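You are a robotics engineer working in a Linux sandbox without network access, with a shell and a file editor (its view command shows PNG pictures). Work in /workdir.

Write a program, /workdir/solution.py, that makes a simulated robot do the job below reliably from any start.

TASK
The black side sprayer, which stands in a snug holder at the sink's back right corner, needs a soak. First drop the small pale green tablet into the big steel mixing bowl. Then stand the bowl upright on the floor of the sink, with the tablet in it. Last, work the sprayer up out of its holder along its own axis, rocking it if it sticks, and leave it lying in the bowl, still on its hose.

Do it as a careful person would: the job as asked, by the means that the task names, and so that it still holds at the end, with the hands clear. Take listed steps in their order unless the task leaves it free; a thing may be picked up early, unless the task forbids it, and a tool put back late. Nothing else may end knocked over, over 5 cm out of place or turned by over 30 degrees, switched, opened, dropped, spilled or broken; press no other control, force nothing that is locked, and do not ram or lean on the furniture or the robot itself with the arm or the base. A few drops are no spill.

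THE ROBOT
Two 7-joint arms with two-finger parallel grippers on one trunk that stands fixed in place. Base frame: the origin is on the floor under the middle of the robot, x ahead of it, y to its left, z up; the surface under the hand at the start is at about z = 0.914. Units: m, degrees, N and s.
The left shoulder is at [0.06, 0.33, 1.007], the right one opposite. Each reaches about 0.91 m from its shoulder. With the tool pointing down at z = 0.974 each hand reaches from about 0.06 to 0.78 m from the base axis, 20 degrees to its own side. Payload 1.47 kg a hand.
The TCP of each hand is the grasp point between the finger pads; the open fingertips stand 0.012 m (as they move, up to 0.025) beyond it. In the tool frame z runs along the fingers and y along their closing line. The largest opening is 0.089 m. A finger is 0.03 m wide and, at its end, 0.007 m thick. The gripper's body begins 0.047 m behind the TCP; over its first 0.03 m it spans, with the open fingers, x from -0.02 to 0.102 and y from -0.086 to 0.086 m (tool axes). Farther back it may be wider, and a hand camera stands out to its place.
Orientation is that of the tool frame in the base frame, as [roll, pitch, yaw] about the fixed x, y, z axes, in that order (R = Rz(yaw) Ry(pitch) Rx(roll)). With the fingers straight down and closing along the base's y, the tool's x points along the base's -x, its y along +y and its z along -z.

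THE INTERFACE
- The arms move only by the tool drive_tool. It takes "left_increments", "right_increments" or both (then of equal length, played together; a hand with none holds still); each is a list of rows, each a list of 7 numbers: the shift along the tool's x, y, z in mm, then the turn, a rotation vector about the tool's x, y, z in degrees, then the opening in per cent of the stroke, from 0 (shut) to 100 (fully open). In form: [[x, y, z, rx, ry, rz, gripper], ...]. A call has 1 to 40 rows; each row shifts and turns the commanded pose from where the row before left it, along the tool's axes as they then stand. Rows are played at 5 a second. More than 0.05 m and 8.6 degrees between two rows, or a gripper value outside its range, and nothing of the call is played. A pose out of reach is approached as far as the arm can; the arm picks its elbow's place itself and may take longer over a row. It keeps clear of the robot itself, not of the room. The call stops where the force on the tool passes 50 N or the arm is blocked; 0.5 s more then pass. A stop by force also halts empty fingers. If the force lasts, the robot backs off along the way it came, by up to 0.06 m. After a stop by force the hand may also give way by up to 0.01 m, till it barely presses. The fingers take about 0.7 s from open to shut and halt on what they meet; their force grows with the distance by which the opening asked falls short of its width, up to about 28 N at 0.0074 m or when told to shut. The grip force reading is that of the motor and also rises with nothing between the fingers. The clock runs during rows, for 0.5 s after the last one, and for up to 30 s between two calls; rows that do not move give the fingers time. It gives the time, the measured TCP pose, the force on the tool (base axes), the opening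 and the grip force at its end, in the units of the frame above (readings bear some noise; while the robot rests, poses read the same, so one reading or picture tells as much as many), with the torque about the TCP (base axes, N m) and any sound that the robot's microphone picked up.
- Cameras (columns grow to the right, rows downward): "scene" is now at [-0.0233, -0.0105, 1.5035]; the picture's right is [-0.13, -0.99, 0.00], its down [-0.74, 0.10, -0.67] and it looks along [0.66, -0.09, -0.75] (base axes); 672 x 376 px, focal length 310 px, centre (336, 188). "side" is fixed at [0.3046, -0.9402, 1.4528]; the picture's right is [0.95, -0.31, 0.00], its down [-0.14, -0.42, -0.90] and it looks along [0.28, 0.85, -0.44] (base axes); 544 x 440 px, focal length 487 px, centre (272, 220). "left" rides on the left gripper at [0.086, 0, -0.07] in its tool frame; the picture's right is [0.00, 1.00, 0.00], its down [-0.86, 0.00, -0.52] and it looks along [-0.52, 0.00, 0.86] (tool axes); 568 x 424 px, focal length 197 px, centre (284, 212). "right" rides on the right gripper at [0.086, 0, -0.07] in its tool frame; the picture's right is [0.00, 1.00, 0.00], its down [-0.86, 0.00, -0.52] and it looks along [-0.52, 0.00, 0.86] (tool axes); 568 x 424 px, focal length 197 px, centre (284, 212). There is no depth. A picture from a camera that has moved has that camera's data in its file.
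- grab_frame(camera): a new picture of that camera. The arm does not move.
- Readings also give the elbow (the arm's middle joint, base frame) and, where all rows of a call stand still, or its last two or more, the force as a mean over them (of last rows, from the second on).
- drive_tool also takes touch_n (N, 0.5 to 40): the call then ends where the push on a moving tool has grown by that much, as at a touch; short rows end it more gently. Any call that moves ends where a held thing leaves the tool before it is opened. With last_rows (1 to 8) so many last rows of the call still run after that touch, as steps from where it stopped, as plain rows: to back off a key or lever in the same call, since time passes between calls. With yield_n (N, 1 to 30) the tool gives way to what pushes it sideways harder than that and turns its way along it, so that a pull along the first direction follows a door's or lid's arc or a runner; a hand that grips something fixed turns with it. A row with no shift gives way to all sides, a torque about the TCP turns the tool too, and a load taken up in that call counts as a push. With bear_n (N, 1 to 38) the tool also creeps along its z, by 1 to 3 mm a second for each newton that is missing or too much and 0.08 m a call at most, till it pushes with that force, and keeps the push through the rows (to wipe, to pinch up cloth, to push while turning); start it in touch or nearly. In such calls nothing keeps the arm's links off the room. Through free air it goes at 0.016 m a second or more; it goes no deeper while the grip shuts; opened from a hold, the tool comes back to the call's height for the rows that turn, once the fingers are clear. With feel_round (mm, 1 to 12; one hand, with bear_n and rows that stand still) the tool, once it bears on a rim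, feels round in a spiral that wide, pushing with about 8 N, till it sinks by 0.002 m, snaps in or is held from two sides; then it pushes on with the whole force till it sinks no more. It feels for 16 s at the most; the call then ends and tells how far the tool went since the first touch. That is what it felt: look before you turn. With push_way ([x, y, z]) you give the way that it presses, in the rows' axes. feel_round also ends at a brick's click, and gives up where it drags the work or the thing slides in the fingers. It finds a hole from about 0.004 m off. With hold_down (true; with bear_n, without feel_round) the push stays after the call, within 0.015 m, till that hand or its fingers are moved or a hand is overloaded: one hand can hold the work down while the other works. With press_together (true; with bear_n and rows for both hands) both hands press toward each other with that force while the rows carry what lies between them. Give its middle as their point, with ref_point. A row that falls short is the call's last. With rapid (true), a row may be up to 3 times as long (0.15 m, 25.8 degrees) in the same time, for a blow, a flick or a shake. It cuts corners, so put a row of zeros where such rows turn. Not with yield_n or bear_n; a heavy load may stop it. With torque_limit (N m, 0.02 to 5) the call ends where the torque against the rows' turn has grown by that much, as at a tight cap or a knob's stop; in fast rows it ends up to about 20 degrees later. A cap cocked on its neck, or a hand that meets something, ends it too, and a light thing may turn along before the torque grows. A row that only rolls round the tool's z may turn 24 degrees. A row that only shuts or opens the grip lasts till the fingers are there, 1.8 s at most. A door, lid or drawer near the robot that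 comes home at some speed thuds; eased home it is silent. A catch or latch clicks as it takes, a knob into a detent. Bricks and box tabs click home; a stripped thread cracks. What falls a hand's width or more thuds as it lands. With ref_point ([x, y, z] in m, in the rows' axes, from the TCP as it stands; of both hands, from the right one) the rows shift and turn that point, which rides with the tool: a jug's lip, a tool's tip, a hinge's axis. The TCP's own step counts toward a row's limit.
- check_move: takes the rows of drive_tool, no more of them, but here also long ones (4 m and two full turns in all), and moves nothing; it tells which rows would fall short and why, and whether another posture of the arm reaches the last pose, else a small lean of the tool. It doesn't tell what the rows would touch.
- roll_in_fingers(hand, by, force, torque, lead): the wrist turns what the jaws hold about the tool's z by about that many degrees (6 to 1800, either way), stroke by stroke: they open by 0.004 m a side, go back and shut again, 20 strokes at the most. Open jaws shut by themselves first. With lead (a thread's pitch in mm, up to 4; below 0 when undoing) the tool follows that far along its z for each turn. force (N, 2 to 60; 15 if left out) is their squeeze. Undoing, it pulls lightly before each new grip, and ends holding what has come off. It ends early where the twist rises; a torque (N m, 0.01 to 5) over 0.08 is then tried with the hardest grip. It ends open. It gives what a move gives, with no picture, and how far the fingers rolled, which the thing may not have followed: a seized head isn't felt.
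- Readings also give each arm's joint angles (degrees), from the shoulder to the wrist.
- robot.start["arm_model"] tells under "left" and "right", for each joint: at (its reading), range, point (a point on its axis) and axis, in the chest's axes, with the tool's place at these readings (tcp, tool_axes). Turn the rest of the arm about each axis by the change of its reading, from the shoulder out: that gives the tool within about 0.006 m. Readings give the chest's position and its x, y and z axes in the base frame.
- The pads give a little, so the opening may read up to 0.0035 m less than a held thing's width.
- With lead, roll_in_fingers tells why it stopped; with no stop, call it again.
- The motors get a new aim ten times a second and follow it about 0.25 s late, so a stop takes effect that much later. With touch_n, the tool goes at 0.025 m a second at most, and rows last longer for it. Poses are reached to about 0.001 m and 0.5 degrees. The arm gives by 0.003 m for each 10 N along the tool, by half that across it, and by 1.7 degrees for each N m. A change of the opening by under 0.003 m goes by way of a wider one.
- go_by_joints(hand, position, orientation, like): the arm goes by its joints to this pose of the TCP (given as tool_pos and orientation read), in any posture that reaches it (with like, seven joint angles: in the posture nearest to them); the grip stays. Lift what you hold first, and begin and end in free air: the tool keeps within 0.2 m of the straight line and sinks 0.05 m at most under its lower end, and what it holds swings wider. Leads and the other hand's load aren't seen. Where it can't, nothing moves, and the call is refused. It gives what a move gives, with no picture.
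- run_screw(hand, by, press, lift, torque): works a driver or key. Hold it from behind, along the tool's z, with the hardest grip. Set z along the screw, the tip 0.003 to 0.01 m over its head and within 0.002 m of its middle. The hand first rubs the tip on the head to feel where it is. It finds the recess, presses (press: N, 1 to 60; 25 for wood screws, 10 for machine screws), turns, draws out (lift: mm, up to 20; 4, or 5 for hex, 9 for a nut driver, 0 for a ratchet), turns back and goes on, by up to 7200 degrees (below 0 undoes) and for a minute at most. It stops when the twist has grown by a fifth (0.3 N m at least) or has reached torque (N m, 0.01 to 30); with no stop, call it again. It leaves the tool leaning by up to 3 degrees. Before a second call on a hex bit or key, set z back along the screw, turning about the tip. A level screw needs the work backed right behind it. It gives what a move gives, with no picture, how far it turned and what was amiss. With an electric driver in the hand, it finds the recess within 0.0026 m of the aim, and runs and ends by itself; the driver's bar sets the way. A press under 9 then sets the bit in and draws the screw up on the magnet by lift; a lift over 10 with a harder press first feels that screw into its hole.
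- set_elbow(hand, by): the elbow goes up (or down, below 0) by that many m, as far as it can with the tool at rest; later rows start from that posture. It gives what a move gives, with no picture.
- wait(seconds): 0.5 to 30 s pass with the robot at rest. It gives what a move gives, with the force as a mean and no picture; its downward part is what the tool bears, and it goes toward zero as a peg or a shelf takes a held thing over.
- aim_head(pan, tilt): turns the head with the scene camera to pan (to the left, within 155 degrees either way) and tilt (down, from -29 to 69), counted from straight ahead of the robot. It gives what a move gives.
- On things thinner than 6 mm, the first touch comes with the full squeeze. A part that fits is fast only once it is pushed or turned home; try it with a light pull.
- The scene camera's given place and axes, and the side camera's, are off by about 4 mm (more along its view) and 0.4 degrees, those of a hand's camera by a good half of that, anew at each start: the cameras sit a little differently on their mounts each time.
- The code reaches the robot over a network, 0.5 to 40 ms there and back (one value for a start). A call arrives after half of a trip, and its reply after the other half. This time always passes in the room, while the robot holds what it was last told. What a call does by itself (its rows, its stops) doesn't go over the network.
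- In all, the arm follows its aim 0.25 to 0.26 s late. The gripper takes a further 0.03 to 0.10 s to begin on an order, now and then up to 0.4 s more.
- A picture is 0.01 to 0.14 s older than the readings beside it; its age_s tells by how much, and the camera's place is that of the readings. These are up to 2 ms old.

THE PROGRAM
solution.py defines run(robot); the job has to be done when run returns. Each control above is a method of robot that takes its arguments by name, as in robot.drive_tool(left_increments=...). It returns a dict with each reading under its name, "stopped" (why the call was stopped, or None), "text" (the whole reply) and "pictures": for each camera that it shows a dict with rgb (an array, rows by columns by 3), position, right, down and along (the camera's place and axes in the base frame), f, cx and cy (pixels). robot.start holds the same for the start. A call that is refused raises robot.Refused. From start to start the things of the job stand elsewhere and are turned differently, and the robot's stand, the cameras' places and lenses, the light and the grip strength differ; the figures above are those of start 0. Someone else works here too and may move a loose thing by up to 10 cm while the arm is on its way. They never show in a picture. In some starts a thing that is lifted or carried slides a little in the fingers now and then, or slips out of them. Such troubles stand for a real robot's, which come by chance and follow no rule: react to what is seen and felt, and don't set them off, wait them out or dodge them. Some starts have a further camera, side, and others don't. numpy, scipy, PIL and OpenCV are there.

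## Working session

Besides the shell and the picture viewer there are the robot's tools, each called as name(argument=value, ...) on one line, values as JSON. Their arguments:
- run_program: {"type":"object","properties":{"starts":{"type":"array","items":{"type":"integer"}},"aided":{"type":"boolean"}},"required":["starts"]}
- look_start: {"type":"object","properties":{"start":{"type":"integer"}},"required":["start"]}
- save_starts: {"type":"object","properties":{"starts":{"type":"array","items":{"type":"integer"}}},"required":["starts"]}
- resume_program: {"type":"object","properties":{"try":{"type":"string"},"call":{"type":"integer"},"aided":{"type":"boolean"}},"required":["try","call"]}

Start 0 reads:
time: 0.0
left_tool_pos: [0.3085, 0.086, 1.2704]
left_orientation: [-180.0, 0.0, 180.0]
left_contact_force: [0.4, -0.5, 0.3]
left_torque: [0.0, -0.04, -0.04]
left_width: 0.0889
left_grasp_force: 0.0
left_joint angles: [44.8, -11.6, -0.3, 77.1, -0.1, 114.5, -135.5]
left_elbow: [0.0529, 0.3372, 1.3037]
right_tool_pos: [0.3388, -0.1964, 1.2521]
right_orientation: [180.0, 0.0, -180.0]
right_contact_force: [-0.3, 0.2, 0.9]
right_torque: [0.03, 0.02, -0.04]
right_width: 0.0889
right_grasp_force: 0.0
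right_joint angles: [47.5, -21.9, -14.0, 89.0, -5.6, 112.3, -147.7]
right_elbow: [0.0301, -0.3827, 1.2963]
chest position: [-0.0001, -0.0001, 1.007]
chest axes: [[1.0, -0.0002, 0.0], [0.0002, 1.0, 0.0], [0.0, 0.0, 1.0]]
head pan, tilt: [-7.6, 48.3]
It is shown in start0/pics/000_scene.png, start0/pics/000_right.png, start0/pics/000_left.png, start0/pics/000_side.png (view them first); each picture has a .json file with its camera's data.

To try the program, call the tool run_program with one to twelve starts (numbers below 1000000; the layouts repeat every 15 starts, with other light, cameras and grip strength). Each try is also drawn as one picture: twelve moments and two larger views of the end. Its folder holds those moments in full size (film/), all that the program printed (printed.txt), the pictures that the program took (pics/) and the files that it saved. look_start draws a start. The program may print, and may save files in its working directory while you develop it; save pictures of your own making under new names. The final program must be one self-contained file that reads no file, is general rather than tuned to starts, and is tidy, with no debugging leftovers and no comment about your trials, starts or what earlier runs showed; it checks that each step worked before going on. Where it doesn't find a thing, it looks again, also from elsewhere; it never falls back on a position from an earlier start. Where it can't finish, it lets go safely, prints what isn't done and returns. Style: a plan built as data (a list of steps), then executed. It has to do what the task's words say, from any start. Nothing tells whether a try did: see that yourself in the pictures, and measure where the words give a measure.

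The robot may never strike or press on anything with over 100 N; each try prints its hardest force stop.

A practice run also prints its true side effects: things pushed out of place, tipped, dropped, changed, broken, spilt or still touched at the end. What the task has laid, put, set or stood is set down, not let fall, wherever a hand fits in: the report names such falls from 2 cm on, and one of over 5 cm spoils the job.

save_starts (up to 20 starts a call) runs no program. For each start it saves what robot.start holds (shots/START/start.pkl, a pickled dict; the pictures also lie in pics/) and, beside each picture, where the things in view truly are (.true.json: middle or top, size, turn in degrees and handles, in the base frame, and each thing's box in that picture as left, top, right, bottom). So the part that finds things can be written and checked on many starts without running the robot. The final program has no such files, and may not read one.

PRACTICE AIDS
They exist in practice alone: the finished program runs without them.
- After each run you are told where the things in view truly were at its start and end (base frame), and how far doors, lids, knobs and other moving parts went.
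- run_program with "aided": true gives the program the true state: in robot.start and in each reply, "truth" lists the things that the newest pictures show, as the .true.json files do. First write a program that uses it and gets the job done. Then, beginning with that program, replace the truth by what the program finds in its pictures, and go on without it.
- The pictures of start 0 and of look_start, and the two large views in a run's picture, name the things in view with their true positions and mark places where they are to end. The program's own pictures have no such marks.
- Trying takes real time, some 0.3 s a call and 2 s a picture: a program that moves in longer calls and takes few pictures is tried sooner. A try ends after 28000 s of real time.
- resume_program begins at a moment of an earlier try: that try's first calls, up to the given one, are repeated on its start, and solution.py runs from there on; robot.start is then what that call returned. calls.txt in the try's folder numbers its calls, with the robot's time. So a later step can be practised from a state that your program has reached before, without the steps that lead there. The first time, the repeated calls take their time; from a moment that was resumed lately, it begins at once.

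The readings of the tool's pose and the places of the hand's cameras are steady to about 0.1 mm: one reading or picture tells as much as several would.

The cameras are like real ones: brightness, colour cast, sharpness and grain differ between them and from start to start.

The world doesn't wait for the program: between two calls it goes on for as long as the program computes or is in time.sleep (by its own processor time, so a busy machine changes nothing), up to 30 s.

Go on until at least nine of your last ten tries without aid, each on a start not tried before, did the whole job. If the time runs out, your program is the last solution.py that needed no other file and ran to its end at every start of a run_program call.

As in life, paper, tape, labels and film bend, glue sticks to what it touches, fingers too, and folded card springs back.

```bash
cd /workdir; ls -laR . | head -50; for f in start0/pics/*.json; do echo $f; cat $f; echo; done; nproc; free -g; python3 -V; pip list 2>/dev/null
```

```text
.:
total 16
drwxr-xr-x  4 agent agent 4096 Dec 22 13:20 .
drwxr-xr-x 22 root  root  4096 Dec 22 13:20 ..
drwxr-xr-x  2 agent agent 4096 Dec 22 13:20 pics
drwxr-xr-x  3 agent agent 4096 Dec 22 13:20 start0

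./pics:
total 8
drwxr-xr-x 2 agent agent 4096 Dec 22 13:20 .
drwxr-xr-x 4 agent agent 4096 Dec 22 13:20 ..

./start0:
total 12
drwxr-xr-x 3 agent agent 4096 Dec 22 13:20 .
drwxr-xr-x 4 agent agent 4096 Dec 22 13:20 ..
drwxr-xr-x 2 agent agent 4096 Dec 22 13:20 pics

./start0/pics:
total 1660
drwxr-xr-x 2 agent agent   4096 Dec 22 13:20 .
drwxr-xr-x 3 agent agent   4096 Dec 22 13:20 ..
-rw-r--r-- 1 agent agent    193 Jan  1  1970 000_left.json
-rw-r--r-- 1 agent agent 394771 Jan  1  1970 000_left.png
-rw-r--r-- 1 agent agent    194 Jan  1  1970 000_right.json
-rw-r--r-- 1 agent agent 408311 Jan  1  1970 000_right.png
-rw-r--r-- 1 agent agent    200 Jan  1  1970 000_scene.json
-rw-r--r-- 1 agent agent 419151 Jan  1  1970 000_scene.png
-rw-r--r-- 1 agent agent    198 Jan  1  1970 000_side.json
-rw-r--r-- 1 agent agent 443943 Jan  1  1970 000_side.png
start0/pics/000_left.json
{"position": [0.223, 0.0861, 1.3402], "right": [0.001, 1.0, 0.0012], "down": [0.8566, -0.0015, 0.5159], "along": [0.5159, 0.0006, -0.8566], "f": 197.0, "cx": 284.0, "cy": 212.0, "age_s": 0.046}
start0/pics/000_right.json
{"position": [0.2535, -0.1948, 1.3231], "right": [0.0009, 1.0, 0.0009], "down": [0.8565, -0.0013, 0.516], "along": [0.516, 0.0004, -0.8565], "f": 197.0, "cx": 284.0, "cy": 212.0, "age_s": 0.028}
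start0/pics/000_scene.json
{"position": [-0.0233, -0.0105, 1.5035], "right": [-0.1323, -0.9912, 0.0], "down": [-0.7402, 0.0988, -0.6651], "along": [0.6592, -0.088, -0.7468], "f": 310.0, "cx": 336.0, "cy": 188.0, "age_s": 0.022}
start0/pics/000_side.json
{"position": [0.3046, -0.9402, 1.4528], "right": [0.9495, -0.3138, 0.0], "down": [-0.139, -0.4206, -0.8965], "along": [0.2813, 0.8513, -0.4429], "f": 486.8, "cx": 272.0, "cy": 220.0, "age_s": 0.116}
2
               total        used        free      shared  buff/cache   available
Mem:               3           0           3           0           0           3
Swap:              0           0           0
Python 3.13.15
```

View /workdir/start0/pics/000_scene.png

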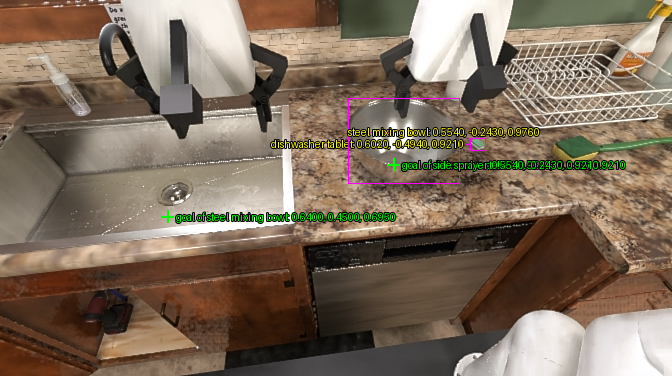

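View /workdir/start0/pics/000_right.png

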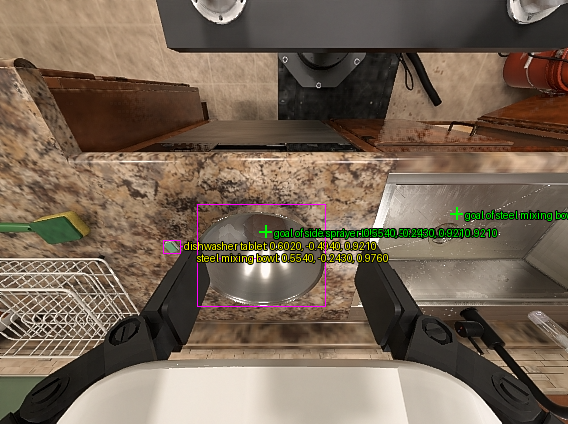

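View /workdir/start0/pics/000_left.png

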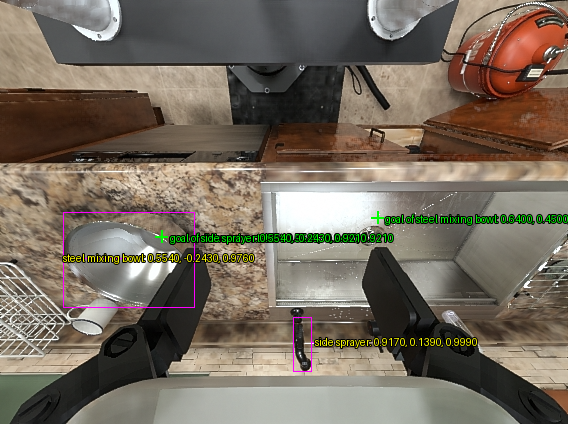

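View /workdir/start0/pics/000_side.png

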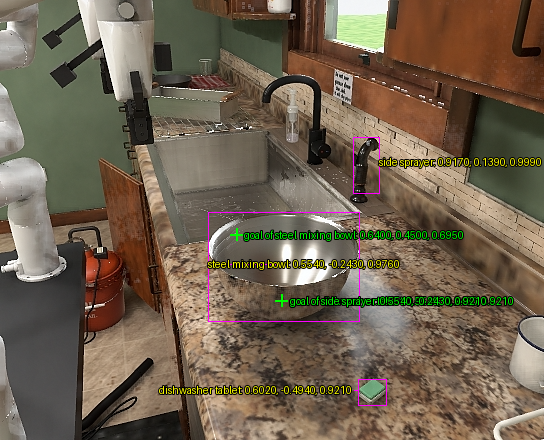

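save_starts(starts=[0,1,2,3,4,5,6,7,8,9,10,11,12,13,14,15,16,17,18,19])

```text
shots/0: start.pkl, pics/000_scene.true.json, pics/000_right.true.json, pics/000_left.true.json, pics/000_side.true.json
shots/1: start.pkl, pics/000_scene.true.json, pics/000_right.true.json, pics/000_left.true.json, pics/000_side.true.json
shots/2: start.pkl, pics/000_scene.true.json, pics/000_right.true.json, pics/000_left.true.json, pics/000_side.true.json
shots/3: start.pkl, pics/000_scene.true.json, pics/000_right.true.json, pics/000_left.true.json, pics/000_side.true.json
shots/4: start.pkl, pics/000_scene.true.json, pics/000_right.true.json, pics/000_left.true.json, pics/000_side.true.json
shots/5: start.pkl, pics/000_scene.true.json, pics/000_right.true.json, pics/000_left.true.json, pics/000_side.true.json
shots/6: start.pkl, pics/000_scene.true.json, pics/000_right.true.json, pics/000_left.true.json, pics/000_side.true.json
shots/7: start.pkl, pics/000_scene.true.json, pics/000_right.true.json, pics/000_left.true.json, pics/000_side.true.json
shots/8: start.pkl, pics/000_scene.true.json, pics/000_right.true.json, pics/000_left.true.json, pics/000_side.true.json
shots/9: start.pkl, pics/000_scene.true.json, pics/000_right.true.json, pics/000_left.true.json, pics/000_side.true.json
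shots/10: start.pkl, pics/000_scene.true.json, pics/000_right.true.json, pics/000_left.true.json, pics/000_side.true.json
shots/11: start.pkl, pics/000_scene.true.json, pics/000_right.true.json, pics/000_left.true.json, pics/000_side.true.json
shots/12: start.pkl, pics/000_scene.true.json, pics/000_right.true.json, pics/000_left.true.json, pics/000_side.true.json
shots/13: start.pkl, pics/000_scene.true.json, pics/000_right.true.json, pics/000_left.true.json, pics/000_side.true.json
shots/14: start.pkl, pics/000_scene.true.json, pics/000_right.true.json, pics/000_left.true.json, pics/000_side.true.json
shots/15: start.pkl, pics/000_scene.true.json, pics/000_right.true.json, pics/000_left.true.json, pics/000_side.true.json
shots/16: start.pkl, pics/000_scene.true.json, pics/000_right.true.json, pics/000_left.true.json, pics/000_side.true.json
shots/17: start.pkl, pics/000_scene.true.json, pics/000_right.true.json, pics/000_left.true.json, pics/000_side.true.json
shots/18: start.pkl, pics/000_scene.true.json, pics/000_right.true.json, pics/000_left.true.json, pics/000_side.true.json
shots/19: start.pkl, pics/000_scene.true.json, pics/000_right.true.json, pics/000_left.true.json, pics/000_side.true.json
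```

```bash
cd /workdir; ls -R shots | head -40; for f in shots/0/pics/*.true.json; do echo $f; cat $f; echo; done; python3 -c "
import numpy, scipy, cv2, PIL; print(numpy.__version__, scipy.__version__, cv2.__version__, PIL.__version__)
import pickle
d=pickle.load(open('shots/0/start.pkl','rb'))
for k,v in d.items():
    if k!='pictures': print(k, ':', v)
    else:
        for c,p in v.items(): print(c,{a:(b if a!='rgb' else b.shape) for a,b in p.items()})
"; python3 -c "import matplotlib" ; python3 -c "import torch"; python3 -c "import sklearn"; which gcc g++
```

```text
shots:
0
1
10
11
12
13
14
15
16
17
18
19
2
3
4
5
6
7
8
9

shots/0:
pics
start.pkl

shots/0/pics:
000_left.json
000_left.png
000_left.true.json
000_right.json
000_right.png
000_right.true.json
000_scene.json
000_scene.png
000_scene.true.json
000_side.json
000_side.png
000_side.true.json

shots/0/pics/000_left.true.json
{"time_s": 0.0, "things": [{"name": "dishwasher tablet", "centre": [0.602, -0.494, 0.921], "size": [0.034, 0.024, 0.015], "yaw": -158.0, "tilt": 0, "foot_top_z": [0.914, 0.929]}, {"name": "steel mixing bowl", "centre": [0.554, -0.243, 0.976], "size": [0.26, 0.256, 0.125], "yaw": -42.0, "tilt": 0, "foot_top_z": [0.914, 1.039], "box": [63, 212, 194, 307]}, {"name": "sink", "top": [0.64, 0.45, 0.695], "size": [0.74, 0.38], "yaw": -90.0}, {"name": "side sprayer", "centre": [0.917, 0.139, 0.999], "size": [0.058, 0.068, 0.169], "yaw": -90.0, "tilt": 0, "foot_top_z": [0.914, 1.083], "box": [293, 317, 311, 371]}]}
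shots/0/pics/000_right.true.json
{"time_s": 0.0, "things": [{"name": "dishwasher tablet", "centre": [0.602, -0.494, 0.921], "size": [0.034, 0.024, 0.015], "yaw": -158.0, "tilt": 0, "foot_top_z": [0.914, 0.929], "box": [163, 240, 180, 253]}, {"name": "steel mixing bowl", "centre": [0.554, -0.243, 0.976], "size": [0.26, 0.256, 0.125], "yaw": -42.0, "tilt": 0, "foot_top_z": [0.914, 1.039], "box": [197, 204, 325, 306]}, {"name": "sink", "top": [0.64, 0.45, 0.695], "size": [0.74, 0.38], "yaw": -90.0}, {"name": "side sprayer", "centre": [0.917, 0.139, 0.999], "size": [0.058, 0.068, 0.169], "yaw": -90.0, "tilt": 0, "foot_top_z": [0.914, 1.083]}]}
shots/0/pics/000_scene.true.json
{"time_s": 0.0, "things": [{"name": "dishwasher tablet", "centre": [0.602, -0.494, 0.921], "size": [0.034, 0.024, 0.015], "yaw": -158.0, "tilt": 0, "foot_top_z": [0.914, 0.929], "box": [470, 138, 485, 150]}, {"name": "steel mixing bowl", "centre": [0.554, -0.243, 0.976], "size": [0.26, 0.256, 0.125], "yaw": -42.0, "tilt": 0, "foot_top_z": [0.914, 1.039], "box": [348, 98, 459, 183]}, {"name": "sink", "top": [0.64, 0.45, 0.695], "size": [0.74, 0.38], "yaw": -90.0}, {"name": "side sprayer", "centre": [0.917, 0.139, 0.999], "size": [0.058, 0.068, 0.169], "yaw": -90.0, "tilt": 0, "foot_top_z": [0.914, 1.083]}]}
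shots/0/pics/000_side.true.json
{"time_s": 0.0, "things": [{"name": "dishwasher tablet", "centre": [0.602, -0.494, 0.921], "size": [0.034, 0.024, 0.015], "yaw": -158.0, "tilt": 0, "foot_top_z": [0.914, 0.929], "box": [358, 379, 386, 405]}, {"name": "steel mixing bowl", "centre": [0.554, -0.243, 0.976], "size": [0.26, 0.256, 0.125], "yaw": -42.0, "tilt": 0, "foot_top_z": [0.914, 1.039], "box": [208, 212, 359, 321]}, {"name": "sink", "top": [0.64, 0.45, 0.695], "size": [0.74, 0.38], "yaw": -90.0}, {"name": "side sprayer", "centre": [0.917, 0.139, 0.999], "size": [0.058, 0.068, 0.169], "yaw": -90.0, "tilt": 0, "foot_top_z": [0.914, 1.083], "box": [353, 137, 379, 193]}]}
2.3.5 1.16.1 4.12.0 12.3.0
stopped : None
text : time: 0.0
left_tool_pos: [0.3085, 0.086, 1.2704]
left_orientation: [-180.0, 0.0, 180.0]
left_contact_force: [0.4, -0.5, 0.3]
left_torque: [0.0, -0.04, -0.04]
left_width: 0.0889
left_grasp_force: 0.0
left_joint angles: [44.8, -11.6, -0.3, 77.1, -0.1, 114.5, -135.5]
left_elbow: [0.0529, 0.3372, 1.3037]
right_tool_pos: [0.3388, -0.1964, 1.2521]
right_orientation: [180.0, 0.0, -180.0]
right_contact_force: [-0.3, 0.2, 0.9]
right_torque: [0.03, 0.02, -0.04]
right_width: 0.0889
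right_grasp_force: 0.0
right_joint angles: [47.5, -21.9, -14.0, 89.0, -5.6, 112.3, -147.7]
right_elbow: [0.0301, -0.3827, 1.2963]
chest position: [-0.0001, -0.0001, 1.007]
chest axes: [[1.0, -0.0002, 0.0], [0.0002, 1.0, 0.0], [0.0, 0.0, 1.0]]
head pan, tilt: [-7.6, 48.3]
time : 0.0
left_tool_pos : [0.3085, 0.086, 1.2704]
left_orientation : [-180.0, 0.0, 180.0]
left_contact_force : [0.4, -0.5, 0.3]
left_torque : [0.0, -0.04, -0.04]
left_width : 0.0889
left_grasp_force : 0.0
left_joint angles : [44.8, -11.6, -0.3, 77.1, -0.1, 114.5, -135.5]
left_elbow : [0.0529, 0.3372, 1.3037]
right_tool_pos : [0.3388, -0.1964, 1.2521]
right_orientation : [180.0, 0.0, -180.0]
right_contact_force : [-0.3, 0.2, 0.9]
right_torque : [0.03, 0.02, -0.04]
right_width : 0.0889
right_grasp_force : 0.0
right_joint angles : [47.5, -21.9, -14.0, 89.0, -5.6, 112.3, -147.7]
right_elbow : [0.0301, -0.3827, 1.2963]
chest position : [-0.0001, -0.0001, 1.007]
chest axes : [[1.0, -0.0002, 0.0], [0.0002, 1.0, 0.0], [0.0, 0.0, 1.0]]
head pan, tilt : [-7.6, 48.3]
scene {'position': array([-0.0233, -0.0105,  1.5035]), 'right': array([-0.1323, -0.9912,  0.    ]), 'down': array([-0.7402,  0.0988, -0.6651]), 'along': array([ 0.6592, -0.088 , -0.7468]), 'f': 310.0, 'cx': 336.0, 'cy': 188.0, 'age_s': 0.022, 'rgb': (376, 672, 3)}
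right {'position': array([ 0.2535, -0.1948,  1.3231]), 'right': array([9.e-04, 1.e+00, 9.e-04]), 'down': array([ 0.8565, -0.0013,  0.516 ]), 'along': array([ 5.160e-01,  4.000e-04, -8.565e-01]), 'f': 197.0, 'cx': 284.0, 'cy': 212.0, 'age_s': 0.028, 'rgb': (424, 568, 3)}
left {'position': array([0.223 , 0.0861, 1.3402]), 'right': array([0.001 , 1.    , 0.0012]), 'down': array([ 0.8566, -0.0015,  0.5159]), 'along': array([ 5.159e-01,  6.000e-04, -8.566e-01]), 'f': 197.0, 'cx': 284.0, 'cy': 212.0, 'age_s': 0.046, 'rgb': (424, 568, 3)}
side {'position': array([ 0.3046, -0.9402,  1.4528]), 'right': array([ 0.9495, -0.3138,  0.    ]), 'down': array([-0.139 , -0.4206, -0.8965]), 'along': array([ 0.2813,  0.8513, -0.4429]), 'f': 486.8, 'cx': 272.0, 'cy': 220.0, 'age_s': 0.116, 'rgb': (440, 544, 3)}
arm_model : {'left': {'at': [44.81, -11.56, -0.28, 77.06, -0.06, 114.49, -135.5], 'range': [[-175.0, 175.0], [-116.0, 118.0], [-175.0, 175.0], [-3.0, 181.0], [-175.0, 175.0], [-95.0, 178.0], [-175.0, 175.0]], 'point': [[0.06, 0.33, 0.0], [0.06, 0.33, 0.0], [0.0184, 0.3714, 0.2871], [0.055, 0.3353, 0.2976], [0.2544, 0.1394, 0.5101], [0.2544, 0.1394, 0.5101], [0.3086, 0.0861, 0.4131]], 'axis': [[0.0, 0.0, -1.0], [0.7048, 0.7094, 0.0], [0.1421, -0.1412, -0.9797], [0.7014, 0.7127, -0.001], [-0.6489, 0.638, -0.4146], [0.7011, 0.7131, 0.0], [0.0, 0.0, 1.0]], 'slides': [False, False, False, False, False, False, False], 'tcp': [0.3086, 0.0861, 0.2633], 'tool_axes': [[-1.0, 0.0003, 0.0], [0.0003, 1.0, 0.0], [0.0, 0.0, -1.0]]}, 'right': {'at': [47.5, -21.94, -14.03, 89.0, -5.62, 112.25, -147.66], 'range': [[-175.0, 175.0], [-116.0, 118.0], [-175.0, 175.0], [-3.0, 181.0], [-175.0, 175.0], [-95.0, 178.0], [-175.0, 175.0]], 'point': [[0.06, -0.33, 0.0], [0.06, -0.33, 0.0], [-0.014, -0.4107, 0.2718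], [0.0273, -0.3845, 0.2908], [0.2746, -0.237, 0.4919], [0.2746, -0.237, 0.4919], [0.3388, -0.1964, 0.3949]], 'axis': [[0.0, 0.0, 1.0], [-0.7373, 0.6755, 0.0], [-0.2524, -0.2755, 0.9276], [-0.5635, 0.8211, 0.0906], [0.7821, 0.4949, 0.3786], [-0.5347, 0.845, 0.0], [0.0, -0.0001, -1.0]], 'slides': [False, False, False, False, False, False, False], 'tcp': [0.3388, -0.1964, 0.2451], 'tool_axes': [[-1.0, 0.0003, 0.0], [0.0003, 1.0, -0.0001], [0.0, -0.0001, -1.0]]}}Traceback (most recent call last):
  File "<string>", line 1, in <module>
    import matplotlib
ModuleNotFoundError: No module named 'matplotlib'
Traceback (most recent call last):
  File "<string>", line 1, in <module>
    import torch
ModuleNotFoundError: No module named 'torch'
Traceback (most recent call last):
  File "<string>", line 1, in <module>
    import sklearn
ModuleNotFoundError: No module named 'sklearn'
which: no gcc in (/usr/local/sbin:/usr/local/bin:/usr/sbin:/usr/bin:/sbin:/bin)
which: no g++ in (/usr/local/sbin:/usr/local/bin:/usr/sbin:/usr/bin:/sbin:/bin)
```

```bash
cd /workdir; cat > summ.py <<'E'
import pickle,json,sys,os
for s in range(20):
    d=pickle.load(open(f'shots/{s}/start.pkl','rb'))
    t=json.load(open(f'shots/{s}/pics/000_scene.true.json'))['things']
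    print(s,'L',d['left_tool_pos'],d['left_orientation'],'R',d['right_tool_pos'],d['right_orientation'],d['head pan, tilt'],d['chest position'],[ (c,p['f']) for c,p in d['pictures'].items()])
    print('    J',d['left_joint angles'],d['right_joint angles'])
    for x in t: print('    ',{k:v for k,v in x.items() if k!='box'})
E
python3 summ.py
python3 - <<'E'
import pickle,numpy as np
from PIL import Image
for cam in ['scene','side','left','right']:
    ims=[pickle.load(open(f'/workdir/shots/{s}/start.pkl','rb'))['pictures'][cam]['rgb'] for s in range(15)]
    rows=[np.hstack(ims[i:i+3]) for i in range(0,15,3)]
    Image.fromarray(np.vstack(rows)).save(f'/workdir/m_{cam}.png')
E
```

```text
0 L [0.3085, 0.086, 1.2704] [-180.0, 0.0, 180.0] R [0.3388, -0.1964, 1.2521] [180.0, 0.0, -180.0] [-7.6, 48.3] [-0.0001, -0.0001, 1.007] [('scene', 310.0), ('right', 197.0), ('left', 197.0), ('side', 486.8)]
    J [44.8, -11.6, -0.3, 77.1, -0.1, 114.5, -135.5] [47.5, -21.9, -14.0, 89.0, -5.6, 112.3, -147.7]
     {'name': 'dishwasher tablet', 'centre': [0.602, -0.494, 0.921], 'size': [0.034, 0.024, 0.015], 'yaw': -158.0, 'tilt': 0, 'foot_top_z': [0.914, 0.929]}
     {'name': 'steel mixing bowl', 'centre': [0.554, -0.243, 0.976], 'size': [0.26, 0.256, 0.125], 'yaw': -42.0, 'tilt': 0, 'foot_top_z': [0.914, 1.039]}
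     {'name': 'sink', 'top': [0.64, 0.45, 0.695], 'size': [0.74, 0.38], 'yaw': -90.0}
     {'name': 'side sprayer', 'centre': [0.917, 0.139, 0.999], 'size': [0.058, 0.068, 0.169], 'yaw': -90.0, 'tilt': 0, 'foot_top_z': [0.914, 1.083]}
1 L [0.3648, 0.1423, 1.2296] [180.0, 0.0, 180.0] R [0.2697, -0.1727, 1.3243] [180.0, 0.0, -180.0] [-7.5, 46.1] [0.0, 0.0001, 1.0069] [('scene', 257.1), ('right', 197.0), ('left', 197.0), ('side', 507.8)]
    J [66.6, -16.9, -25.8, 87.8, -7.6, 107.4, -140.6] [52.7, -18.2, -9.3, 70.5, -3.7, 127.4, -138.4]
     {'name': 'dishwasher tablet', 'centre': [0.369, -0.507, 0.921], 'size': [0.034, 0.024, 0.015], 'yaw': 42.0, 'tilt': 0, 'foot_top_z': [0.914, 0.929]}
     {'name': 'steel mixing bowl', 'centre': [0.555, -0.159, 0.976], 'size': [0.26, 0.256, 0.125], 'yaw': -42.0, 'tilt': 0, 'foot_top_z': [0.914, 1.039]}
     {'name': 'sink', 'top': [0.49, 0.45, 0.695], 'size': [0.74, 0.38], 'yaw': -90.0}
     {'name': 'side sprayer', 'centre': [0.767, 0.139, 0.999], 'size': [0.058, 0.068, 0.169], 'yaw': -90.0, 'tilt': 0, 'foot_top_z': [0.914, 1.083]}
     {'name': 'sprayer trigger', 'centre': [0.731, 0.131, 1.032], 'handles': [[0.729, 0.131, 1.039]], 'moves': 'slides', 'axis': [1.0, 0.0, 0.0], 'now': -0.0, 'shut_open': [0.0, 0.005]}
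2 L [0.4608, 0.0428, 1.23] [180.0, 0.0, 180.0] R [0.2408, -0.2111, 1.3132] [-180.0, 0.0, -180.0] [-9.4, 46.5] [-0.0001, 0.0002, 1.007] [('scene', 312.0), ('right', 197.0), ('left', 197.0), ('side', 604.4)]
    J [24.1, 16.2, 16.9, 51.9, -5.0, 112.5, -141.6] [57.8, -28.1, -11.0, 79.8, -6.5, 127.7, -135.9]
     {'name': 'dishwasher tablet', 'centre': [0.441, -0.655, 0.921], 'size': [0.034, 0.024, 0.015], 'yaw': 69.0, 'tilt': 0, 'foot_top_z': [0.914, 0.929]}
     {'name': 'steel mixing bowl', 'centre': [0.637, -0.218, 0.976], 'size': [0.26, 0.256, 0.125], 'yaw': 140.0, 'tilt': 0, 'foot_top_z': [0.914, 1.039]}
     {'name': 'sink', 'top': [0.59, 0.35, 0.695], 'size': [0.74, 0.38], 'yaw': -90.0}
     {'name': 'side sprayer', 'centre': [0.867, 0.039, 0.999], 'size': [0.058, 0.068, 0.169], 'yaw': -90.0, 'tilt': 0, 'foot_top_z': [0.914, 1.083]}
     {'name': 'sprayer trigger', 'centre': [0.831, 0.031, 1.032], 'handles': [[0.829, 0.031, 1.039]], 'moves': 'slides', 'axis': [1.0, 0.0, 0.0], 'now': -0.0, 'shut_open': [0.0, 0.005]}
3 L [0.2992, 0.1147, 1.2731] [-180.0, 0.0, 180.0] R [0.2841, -0.1477, 1.3094] [-180.0, 0.0, 180.0] [6.6, 45.1] [0.0, 0.0001, 1.007] [('scene', 306.5), ('right', 197.0), ('left', 197.0), ('side', 491.8)]
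    J [39.8, -16.0, 1.5, 80.7, 0.5, 115.4, -138.5] [48.6, -16.2, -6.2, 72.7, -2.1, 123.4, -138.4]
     {'name': 'dishwasher tablet', 'centre': [0.292, -0.349, 0.921], 'size': [0.034, 0.024, 0.015], 'yaw': 48.0, 'tilt': 0, 'foot_top_z': [0.914, 0.929]}
     {'name': 'steel mixing bowl', 'centre': [0.558, -0.216, 0.976], 'size': [0.26, 0.256, 0.125], 'yaw': -8.0, 'tilt': 0, 'foot_top_z': [0.914, 1.039]}
     {'name': 'sink', 'top': [0.49, 0.55, 0.695], 'size': [0.74, 0.38], 'yaw': -90.0}
     {'name': 'side sprayer', 'centre': [0.768, 0.239, 0.999], 'size': [0.058, 0.068, 0.169], 'yaw': -90.0, 'tilt': 0, 'foot_top_z': [0.914, 1.083]}
4 L [0.3095, 0.0828, 1.2771] [179.9, 0.1, -180.0] R [0.3509, -0.174, 1.2302] [-180.0, 0.0, 180.0] [-10.4, 51.2] [0.0, 0.0001, 1.007] [('scene', 276.8), ('right', 197.0), ('left', 197.0), ('side', 440.1)]
    J [35.8, -10.0, 7.2, 74.0, 1.2, 116.0, -136.6] [72.5, -24.1, -28.8, 92.0, -12.0, 109.1, -138.2]
     {'name': 'dishwasher tablet', 'centre': [0.391, -0.514, 0.921], 'size': [0.034, 0.024, 0.015], 'yaw': 120.0, 'tilt': 0, 'foot_top_z': [0.914, 0.929]}
     {'name': 'steel mixing bowl', 'centre': [0.605, -0.297, 0.976], 'size': [0.26, 0.256, 0.125], 'yaw': -100.0, 'tilt': 0, 'foot_top_z': [0.914, 1.039]}
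     {'name': 'sink', 'top': [0.64, 0.5, 0.695], 'size': [0.74, 0.38], 'yaw': -90.0}
     {'name': 'side sprayer', 'centre': [0.917, 0.189, 0.999], 'size': [0.058, 0.068, 0.169], 'yaw': -90.0, 'tilt': 0, 'foot_top_z': [0.914, 1.083]}
5 L [0.3792, 0.098, 1.2299] [-180.0, 0.0, 180.0] R [0.3451, -0.1851, 1.2301] [180.0, 0.0, -180.0] [-12.4, 42.7] [-0.0, -0.0001, 1.007] [('scene', 312.5), ('right', 197.0), ('left', 197.0), ('side', 532.9)]
    J [30.6, -7.8, 4.6, 81.1, 0.7, 106.7, -144.6] [68.7, -25.5, -26.3, 93.5, -11.7, 109.4, -139.3]
     {'name': 'dishwasher tablet', 'centre': [0.477, -0.645, 0.921], 'size': [0.034, 0.024, 0.015], 'yaw': 20.0, 'tilt': 0, 'foot_top_z': [0.914, 0.929]}
     {'name': 'steel mixing bowl', 'centre': [0.62, -0.125, 0.976], 'size': [0.26, 0.256, 0.125], 'yaw': -178.0, 'tilt': 0, 'foot_top_z': [0.914, 1.039]}
     {'name': 'sink', 'top': [0.64, 0.4, 0.695], 'size': [0.74, 0.38], 'yaw': -90.0}
     {'name': 'side sprayer', 'centre': [0.917, 0.089, 0.999], 'size': [0.058, 0.068, 0.169], 'yaw': -90.0, 'tilt': 0, 'foot_top_z': [0.914, 1.083]}
6 L [0.3139, 0.0638, 1.2821] [180.0, 0.0, -180.0] R [0.2746, -0.1651, 1.306] [-180.0, 0.0, -180.0] [-4.3, 40.2] [-0.0001, -0.0, 1.0072] [('scene', 239.3), ('right', 197.0), ('left', 197.0), ('side', 467.8)]
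    J [41.3, -5.8, 4.5, 68.7, 0.5, 117.1, -134.1] [47.6, -19.9, -5.9, 76.5, -2.4, 123.3, -139.3]
     {'name': 'dishwasher tablet', 'centre': [0.415, -0.583, 0.921], 'size': [0.034, 0.024, 0.015], 'yaw': -49.0, 'tilt': 0, 'foot_top_z': [0.914, 0.929]}
     {'name': 'steel mixing bowl', 'centre': [0.722, -0.254, 0.976], 'size': [0.26, 0.256, 0.125], 'yaw': -36.0, 'tilt': 0, 'foot_top_z': [0.914, 1.039]}
     {'name': 'sink', 'top': [0.64, 0.45, 0.695], 'size': [0.74, 0.38], 'yaw': -90.0}
     {'name': 'side sprayer', 'centre': [0.917, 0.139, 0.999], 'size': [0.058, 0.068, 0.169], 'yaw': -90.0, 'tilt': 0, 'foot_top_z': [0.914, 1.083]}
7 L [0.3075, 0.0898, 1.2945] [180.0, 0.0, -180.0] R [0.3261, -0.2169, 1.2299] [180.0, 0.0, 180.0] [-13.8, 42.7] [0.0001, -0.0001, 1.0068] [('scene', 306.3), ('right', 197.0), ('left', 197.0), ('side', 425.0)]
    J [39.8, -8.3, 3.5, 68.6, 0.6, 119.7, -136.4] [70.4, -32.5, -26.1, 97.2, -14.8, 111.9, -137.6]
     {'name': 'dishwasher tablet', 'centre': [0.434, -0.382, 0.921], 'size': [0.034, 0.024, 0.015], 'yaw': 168.0, 'tilt': 0, 'foot_top_z': [0.914, 0.929]}
     {'name': 'steel mixing bowl', 'centre': [0.48, -0.19, 0.976], 'size': [0.26, 0.256, 0.125], 'yaw': -169.0, 'tilt': 0, 'foot_top_z': [0.914, 1.039]}
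     {'name': 'sink', 'top': [0.64, 0.35, 0.695], 'size': [0.74, 0.38], 'yaw': -90.0}
     {'name': 'side sprayer', 'centre': [0.917, 0.039, 0.999], 'size': [0.058, 0.068, 0.169], 'yaw': -90.0, 'tilt': 0, 'foot_top_z': [0.914, 1.083]}
8 L [0.315, 0.0579, 1.263] [180.0, 0.0, -180.0] R [0.2781, -0.1591, 1.3087] [-180.0, 0.0, 180.0] [-1.9, 51.2] [0.0001, -0.0001, 1.0069] [('scene', 226.8), ('right', 197.0), ('left', 197.0), ('side', 517.1)]
    J [41.1, -7.9, 4.8, 74.8, 0.7, 113.0, -133.8] [47.9, -18.3, -6.0, 74.6, -2.3, 123.6, -139.0]
     {'name': 'dishwasher tablet', 'centre': [0.513, -0.635, 0.921], 'size': [0.034, 0.024, 0.015], 'yaw': 174.0, 'tilt': 0, 'foot_top_z': [0.914, 0.929]}
     {'name': 'steel mixing bowl', 'centre': [0.51, -0.141, 0.976], 'size': [0.26, 0.256, 0.125], 'yaw': -4.0, 'tilt': 0, 'foot_top_z': [0.914, 1.039]}
     {'name': 'sink', 'top': [0.59, 0.4, 0.695], 'size': [0.74, 0.38], 'yaw': -90.0}
     {'name': 'side sprayer', 'centre': [0.867, 0.089, 0.999], 'size': [0.058, 0.068, 0.169], 'yaw': -90.0, 'tilt': 0, 'foot_top_z': [0.914, 1.083]}
9 L [0.3161, 0.0527, 1.2301] [-180.0, 0.2, -180.0] R [0.3529, -0.1698, 1.2299] [-180.0, 0.0, -180.0] [1.0, 48.7] [0.0, 0.0002, 1.0071] [('scene', 307.6), ('right', 197.0), ('left', 197.0), ('side', 410.6)]
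    J [40.1, -11.2, 5.9, 84.6, 1.1, 106.5, -133.8] [71.1, -23.0, -28.2, 91.4, -11.2, 108.7, -138.8]
     {'name': 'dishwasher tablet', 'centre': [0.379, -0.392, 0.921], 'size': [0.034, 0.024, 0.015], 'yaw': -157.0, 'tilt': 0, 'foot_top_z': [0.914, 0.929]}
     {'name': 'steel mixing bowl', 'centre': [0.632, -0.31, 0.976], 'size': [0.26, 0.256, 0.125], 'yaw': -13.0, 'tilt': 0, 'foot_top_z': [0.914, 1.039]}
     {'name': 'sink', 'top': [0.59, 0.45, 0.695], 'size': [0.74, 0.38], 'yaw': -90.0}
     {'name': 'side sprayer', 'centre': [0.867, 0.139, 0.999], 'size': [0.058, 0.068, 0.169], 'yaw': -90.0, 'tilt': 0, 'foot_top_z': [0.914, 1.083]}
10 L [0.3688, 0.1321, 1.2299] [180.0, 0.0, 180.0] R [0.351, -0.1739, 1.2298] [-180.0, 0.0, -180.0] [2.3, 43.0] [0.0, -0.0, 1.0069] [('scene', 275.5), ('right', 197.0), ('left', 197.0), ('side', 501.0)]
    J [39.6, -13.2, -5.4, 86.4, -1.3, 106.7, -146.1] [68.0, -23.2, -26.2, 92.1, -10.6, 108.7, -139.8]
     {'name': 'dishwasher tablet', 'centre': [0.676, -0.563, 0.921], 'size': [0.034, 0.024, 0.015], 'yaw': -157.0, 'tilt': 0, 'foot_top_z': [0.914, 0.929]}
     {'name': 'steel mixing bowl', 'centre': [0.514, -0.169, 0.976], 'size': [0.26, 0.256, 0.125], 'yaw': 71.0, 'tilt': 0, 'foot_top_z': [0.914, 1.039]}
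     {'name': 'sink', 'top': [0.64, 0.4, 0.695], 'size': [0.74, 0.38], 'yaw': -90.0}
     {'name': 'side sprayer', 'centre': [0.917, 0.089, 0.999], 'size': [0.058, 0.068, 0.169], 'yaw': -90.0, 'tilt': 0, 'foot_top_z': [0.914, 1.083]}
11 L [0.3102, 0.0803, 1.2934] [-180.0, 0.0, 180.0] R [0.3357, -0.2023, 1.2722] [-180.0, 0.0, 180.0] [-0.4, 49.5] [0.0002, -0.0001, 1.0069] [('scene', 250.5), ('right', 197.0), ('left', 197.0), ('side', 604.4)]
    J [40.2, -6.8, 4.0, 67.3, 0.5, 119.5, -135.6] [78.2, -25.2, -31.4, 83.0, -14.6, 118.2, -137.6]
     {'name': 'dishwasher tablet', 'centre': [0.604, -0.566, 0.921], 'size': [0.034, 0.024, 0.015], 'yaw': 164.0, 'tilt': 0, 'foot_top_z': [0.914, 0.929]}
     {'name': 'steel mixing bowl', 'centre': [0.752, -0.236, 0.976], 'size': [0.26, 0.256, 0.125], 'yaw': -131.0, 'tilt': 0, 'foot_top_z': [0.914, 1.039]}
     {'name': 'sink', 'top': [0.64, 0.4, 0.695], 'size': [0.74, 0.38], 'yaw': -90.0}
     {'name': 'side sprayer', 'centre': [0.917, 0.089, 0.999], 'size': [0.058, 0.068, 0.169], 'yaw': -90.0, 'tilt': 0, 'foot_top_z': [0.914, 1.083]}
12 L [0.3173, 0.0439, 1.3124] [180.0, 0.0, -180.0] R [0.304, -0.247, 1.2716] [-180.0, 0.0, -180.0] [-13.0, 48.2] [-0.0001, -0.0002, 1.007] [('scene', 287.8), ('right', 197.0), ('left', 197.0), ('side', 464.9)]
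    J [50.2, 5.1, -2.5, 48.7, 0.3, 126.2, -132.2] [73.0, -33.6, -25.7, 88.6, -16.3, 121.2, -137.5]
     {'name': 'dishwasher tablet', 'centre': [0.394, -0.583, 0.921], 'size': [0.034, 0.024, 0.015], 'yaw': 158.0, 'tilt': 0, 'foot_top_z': [0.914, 0.929]}
     {'name': 'steel mixing bowl', 'centre': [0.624, -0.272, 0.976], 'size': [0.26, 0.256, 0.125], 'yaw': 7.0, 'tilt': 0, 'foot_top_z': [0.914, 1.039]}
     {'name': 'sink', 'top': [0.64, 0.35, 0.695], 'size': [0.74, 0.38], 'yaw': -90.0}
     {'name': 'side sprayer', 'centre': [0.917, 0.039, 0.999], 'size': [0.058, 0.068, 0.169], 'yaw': -90.0, 'tilt': 0, 'foot_top_z': [0.914, 1.083]}
13 L [0.3683, 0.1331, 1.2301] [-180.0, 0.0, -180.0] R [0.2716, -0.1698, 1.2927] [-180.0, 0.0, 180.0] [9.0, 45.6] [0.0001, -0.0001, 1.0071] [('scene', 301.7), ('right', 197.0), ('left', 197.0), ('side', 487.4)]
    J [40.9, -13.4, -6.5, 86.6, -1.6, 106.7, -145.9] [53.9, -23.3, -9.4, 81.8, -4.3, 121.1, -137.0]
     {'name': 'dishwasher tablet', 'centre': [0.377, -0.365, 0.921], 'size': [0.034, 0.024, 0.015], 'yaw': -137.0, 'tilt': 0, 'foot_top_z': [0.914, 0.929]}
     {'name': 'steel mixing bowl', 'centre': [0.596, -0.212, 0.976], 'size': [0.26, 0.256, 0.125], 'yaw': 79.0, 'tilt': 0, 'foot_top_z': [0.914, 1.039]}
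     {'name': 'sink', 'top': [0.49, 0.35, 0.695], 'size': [0.74, 0.38], 'yaw': -90.0}
     {'name': 'side sprayer', 'centre': [0.767, 0.039, 0.999], 'size': [0.058, 0.068, 0.169], 'yaw': -90.0, 'tilt': 0, 'foot_top_z': [0.914, 1.083]}
     {'name': 'sprayer trigger', 'centre': [0.731, 0.031, 1.032], 'handles': [[0.729, 0.031, 1.039]], 'moves': 'slides', 'axis': [1.0, 0.0, 0.0], 'now': -0.0, 'shut_open': [0.0, 0.005]}
14 L [0.2972, 0.1198, 1.2797] [-180.0, 0.0, -180.0] R [0.3226, -0.2222, 1.23] [-180.0, 0.0, 180.0] [-17.5, 42.5] [-0.0, -0.0, 1.0071] [('scene', 224.1), ('right', 197.0), ('left', 197.0), ('side', 482.8)]
    J [42.8, -16.0, -0.9, 79.2, -0.3, 116.7, -138.2] [68.5, -33.1, -25.0, 97.8, -14.4, 112.1, -138.4]
     {'name': 'dishwasher tablet', 'centre': [0.473, -0.449, 0.921], 'size': [0.034, 0.024, 0.015], 'yaw': 94.0, 'tilt': 0, 'foot_top_z': [0.914, 0.929]}
     {'name': 'steel mixing bowl', 'centre': [0.547, -0.177, 0.976], 'size': [0.26, 0.256, 0.125], 'yaw': 127.0, 'tilt': 0, 'foot_top_z': [0.914, 1.039]}
     {'name': 'sink', 'top': [0.59, 0.4, 0.695], 'size': [0.74, 0.38], 'yaw': -90.0}
     {'name': 'side sprayer', 'centre': [0.867, 0.089, 0.999], 'size': [0.058, 0.068, 0.169], 'yaw': -90.0, 'tilt': 0, 'foot_top_z': [0.914, 1.083]}
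15 L [0.3755, 0.1114, 1.23] [180.0, 0.0, -180.0] R [0.2721, -0.1689, 1.3051] [180.0, 0.0, 180.0] [-12.3, 52.7] [0.0, -0.0, 1.0071] [('scene', 283.7), ('right', 197.0), ('left', 197.0), ('side', 463.5)]
    J [44.5, -9.9, -8.1, 83.2, -1.5, 106.6, -143.9] [41.7, -20.7, -2.6, 77.5, -1.1, 123.1, -141.4]
     {'name': 'dishwasher tablet', 'centre': [0.602, -0.494, 0.921], 'size': [0.034, 0.024, 0.015], 'yaw': -158.0, 'tilt': 0, 'foot_top_z': [0.914, 0.929]}
     {'name': 'steel mixing bowl', 'centre': [0.554, -0.243, 0.976], 'size': [0.26, 0.256, 0.125], 'yaw': -42.0, 'tilt': 0, 'foot_top_z': [0.914, 1.039]}
     {'name': 'sink', 'top': [0.64, 0.45, 0.695], 'size': [0.74, 0.38], 'yaw': -90.0}
     {'name': 'side sprayer', 'centre': [0.917, 0.139, 0.999], 'size': [0.058, 0.068, 0.169], 'yaw': -90.0, 'tilt': 0, 'foot_top_z': [0.914, 1.083]}
16 L [0.3769, 0.1061, 1.23] [-180.0, 0.0, 180.0] R [0.2821, -0.152, 1.3233] [180.0, 0.0, -180.0] [-9.1, 53.5] [-0.0, 0.0, 1.007] [('scene', 264.9), ('right', 197.0), ('left', 197.0), ('side', 455.9)]
    J [38.3, -9.1, -2.6, 82.5, -0.4, 106.6, -144.4] [46.1, -14.2, -4.9, 67.6, -1.5, 126.6, -139.6]
     {'name': 'dishwasher tablet', 'centre': [0.369, -0.507, 0.921], 'size': [0.034, 0.024, 0.015], 'yaw': 42.0, 'tilt': 0, 'foot_top_z': [0.914, 0.929]}
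     {'name': 'steel mixing bowl', 'centre': [0.555, -0.159, 0.976], 'size': [0.26, 0.256, 0.125], 'yaw': -42.0, 'tilt': 0, 'foot_top_z': [0.914, 1.039]}
     {'name': 'sink', 'top': [0.49, 0.45, 0.695], 'size': [0.74, 0.38], 'yaw': -90.0}
     {'name': 'side sprayer', 'centre': [0.767, 0.139, 0.999], 'size': [0.058, 0.068, 0.169], 'yaw': -90.0, 'tilt': 0, 'foot_top_z': [0.914, 1.083]}
     {'name': 'sprayer trigger', 'centre': [0.731, 0.131, 1.032], 'handles': [[0.729, 0.131, 1.039]], 'moves': 'slides', 'axis': [1.0, 0.0, 0.0], 'now': -0.0, 'shut_open': [0.0, 0.005]}
17 L [0.3167, 0.0493, 1.2676] [180.0, 0.0, -180.0] R [0.2686, -0.1746, 1.2973] [-180.0, 0.0, -180.0] [-19.0, 45.9] [0.0001, -0.0, 1.007] [('scene', 232.4), ('right', 197.0), ('left', 197.0), ('side', 604.4)]
    J [37.9, -5.8, 8.5, 71.6, 0.9, 114.1, -133.3] [54.7, -23.5, -9.9, 80.9, -4.7, 122.2, -136.9]
     {'name': 'dishwasher tablet', 'centre': [0.441, -0.655, 0.921], 'size': [0.034, 0.024, 0.015], 'yaw': 69.0, 'tilt': 0, 'foot_top_z': [0.914, 0.929]}
     {'name': 'steel mixing bowl', 'centre': [0.637, -0.218, 0.976], 'size': [0.26, 0.256, 0.125], 'yaw': 140.0, 'tilt': 0, 'foot_top_z': [0.914, 1.039]}
     {'name': 'sink', 'top': [0.59, 0.35, 0.695], 'size': [0.74, 0.38], 'yaw': -90.0}
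     {'name': 'side sprayer', 'centre': [0.867, 0.039, 0.999], 'size': [0.058, 0.068, 0.169], 'yaw': -90.0, 'tilt': 0, 'foot_top_z': [0.914, 1.083]}
18 L [0.3584, 0.1581, 1.2299] [-180.0, 0.0, -180.0] R [0.3031, -0.1042, 1.2879] [180.0, 0.0, 180.0] [3.0, 52.1] [0.0, 0.0002, 1.0069] [('scene', 280.1), ('right', 197.0), ('left', 197.0), ('side', 521.8)]
    J [47.0, -17.8, -12.3, 90.2, -3.9, 107.2, -145.9] [38.4, -12.0, 3.4, 73.8, 0.8, 118.2, -137.9]
     {'name': 'dishwasher tablet', 'centre': [0.292, -0.349, 0.921], 'size': [0.034, 0.024, 0.015], 'yaw': 48.0, 'tilt': 0, 'foot_top_z': [0.914, 0.929]}
     {'name': 'steel mixing bowl', 'centre': [0.558, -0.216, 0.976], 'size': [0.26, 0.256, 0.125], 'yaw': -8.0, 'tilt': 0, 'foot_top_z': [0.914, 1.039]}
     {'name': 'sink', 'top': [0.49, 0.55, 0.695], 'size': [0.74, 0.38], 'yaw': -90.0}
     {'name': 'side sprayer', 'centre': [0.768, 0.239, 0.999], 'size': [0.058, 0.068, 0.169], 'yaw': -90.0, 'tilt': 0, 'foot_top_z': [0.914, 1.083]}
     {'name': 'sprayer trigger', 'centre': [0.731, 0.231, 1.032], 'handles': [[0.729, 0.231, 1.039]], 'moves': 'slides', 'axis': [1.0, 0.0, 0.0], 'now': -0.0, 'shut_open': [0.0, 0.005]}
19 L [0.3112, 0.0761, 1.2864] [180.0, 0.0, 180.0] R [0.3454, -0.1845, 1.23] [180.0, 0.0, -180.0] [-2.2, 45.6] [0.0, -0.0, 1.0071] [('scene', 287.3), ('right', 197.0), ('left', 197.0), ('side', 516.3)]
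    J [36.7, -7.4, 7.2, 69.4, 1.0, 117.9, -135.7] [71.5, -26.1, -27.9, 93.3, -12.6, 109.6, -138.2]
     {'name': 'dishwasher tablet', 'centre': [0.391, -0.514, 0.921], 'size': [0.034, 0.024, 0.015], 'yaw': 120.0, 'tilt': 0, 'foot_top_z': [0.914, 0.929]}
     {'name': 'steel mixing bowl', 'centre': [0.605, -0.297, 0.976], 'size': [0.26, 0.256, 0.125], 'yaw': -100.0, 'tilt': 0, 'foot_top_z': [0.914, 1.039]}
     {'name': 'sink', 'top': [0.64, 0.5, 0.695], 'size': [0.74, 0.38], 'yaw': -90.0}
     {'name': 'side sprayer', 'centre': [0.918, 0.189, 0.999], 'size': [0.058, 0.068, 0.169], 'yaw': -90.0, 'tilt': 0, 'foot_top_z': [0.914, 1.083]}
```

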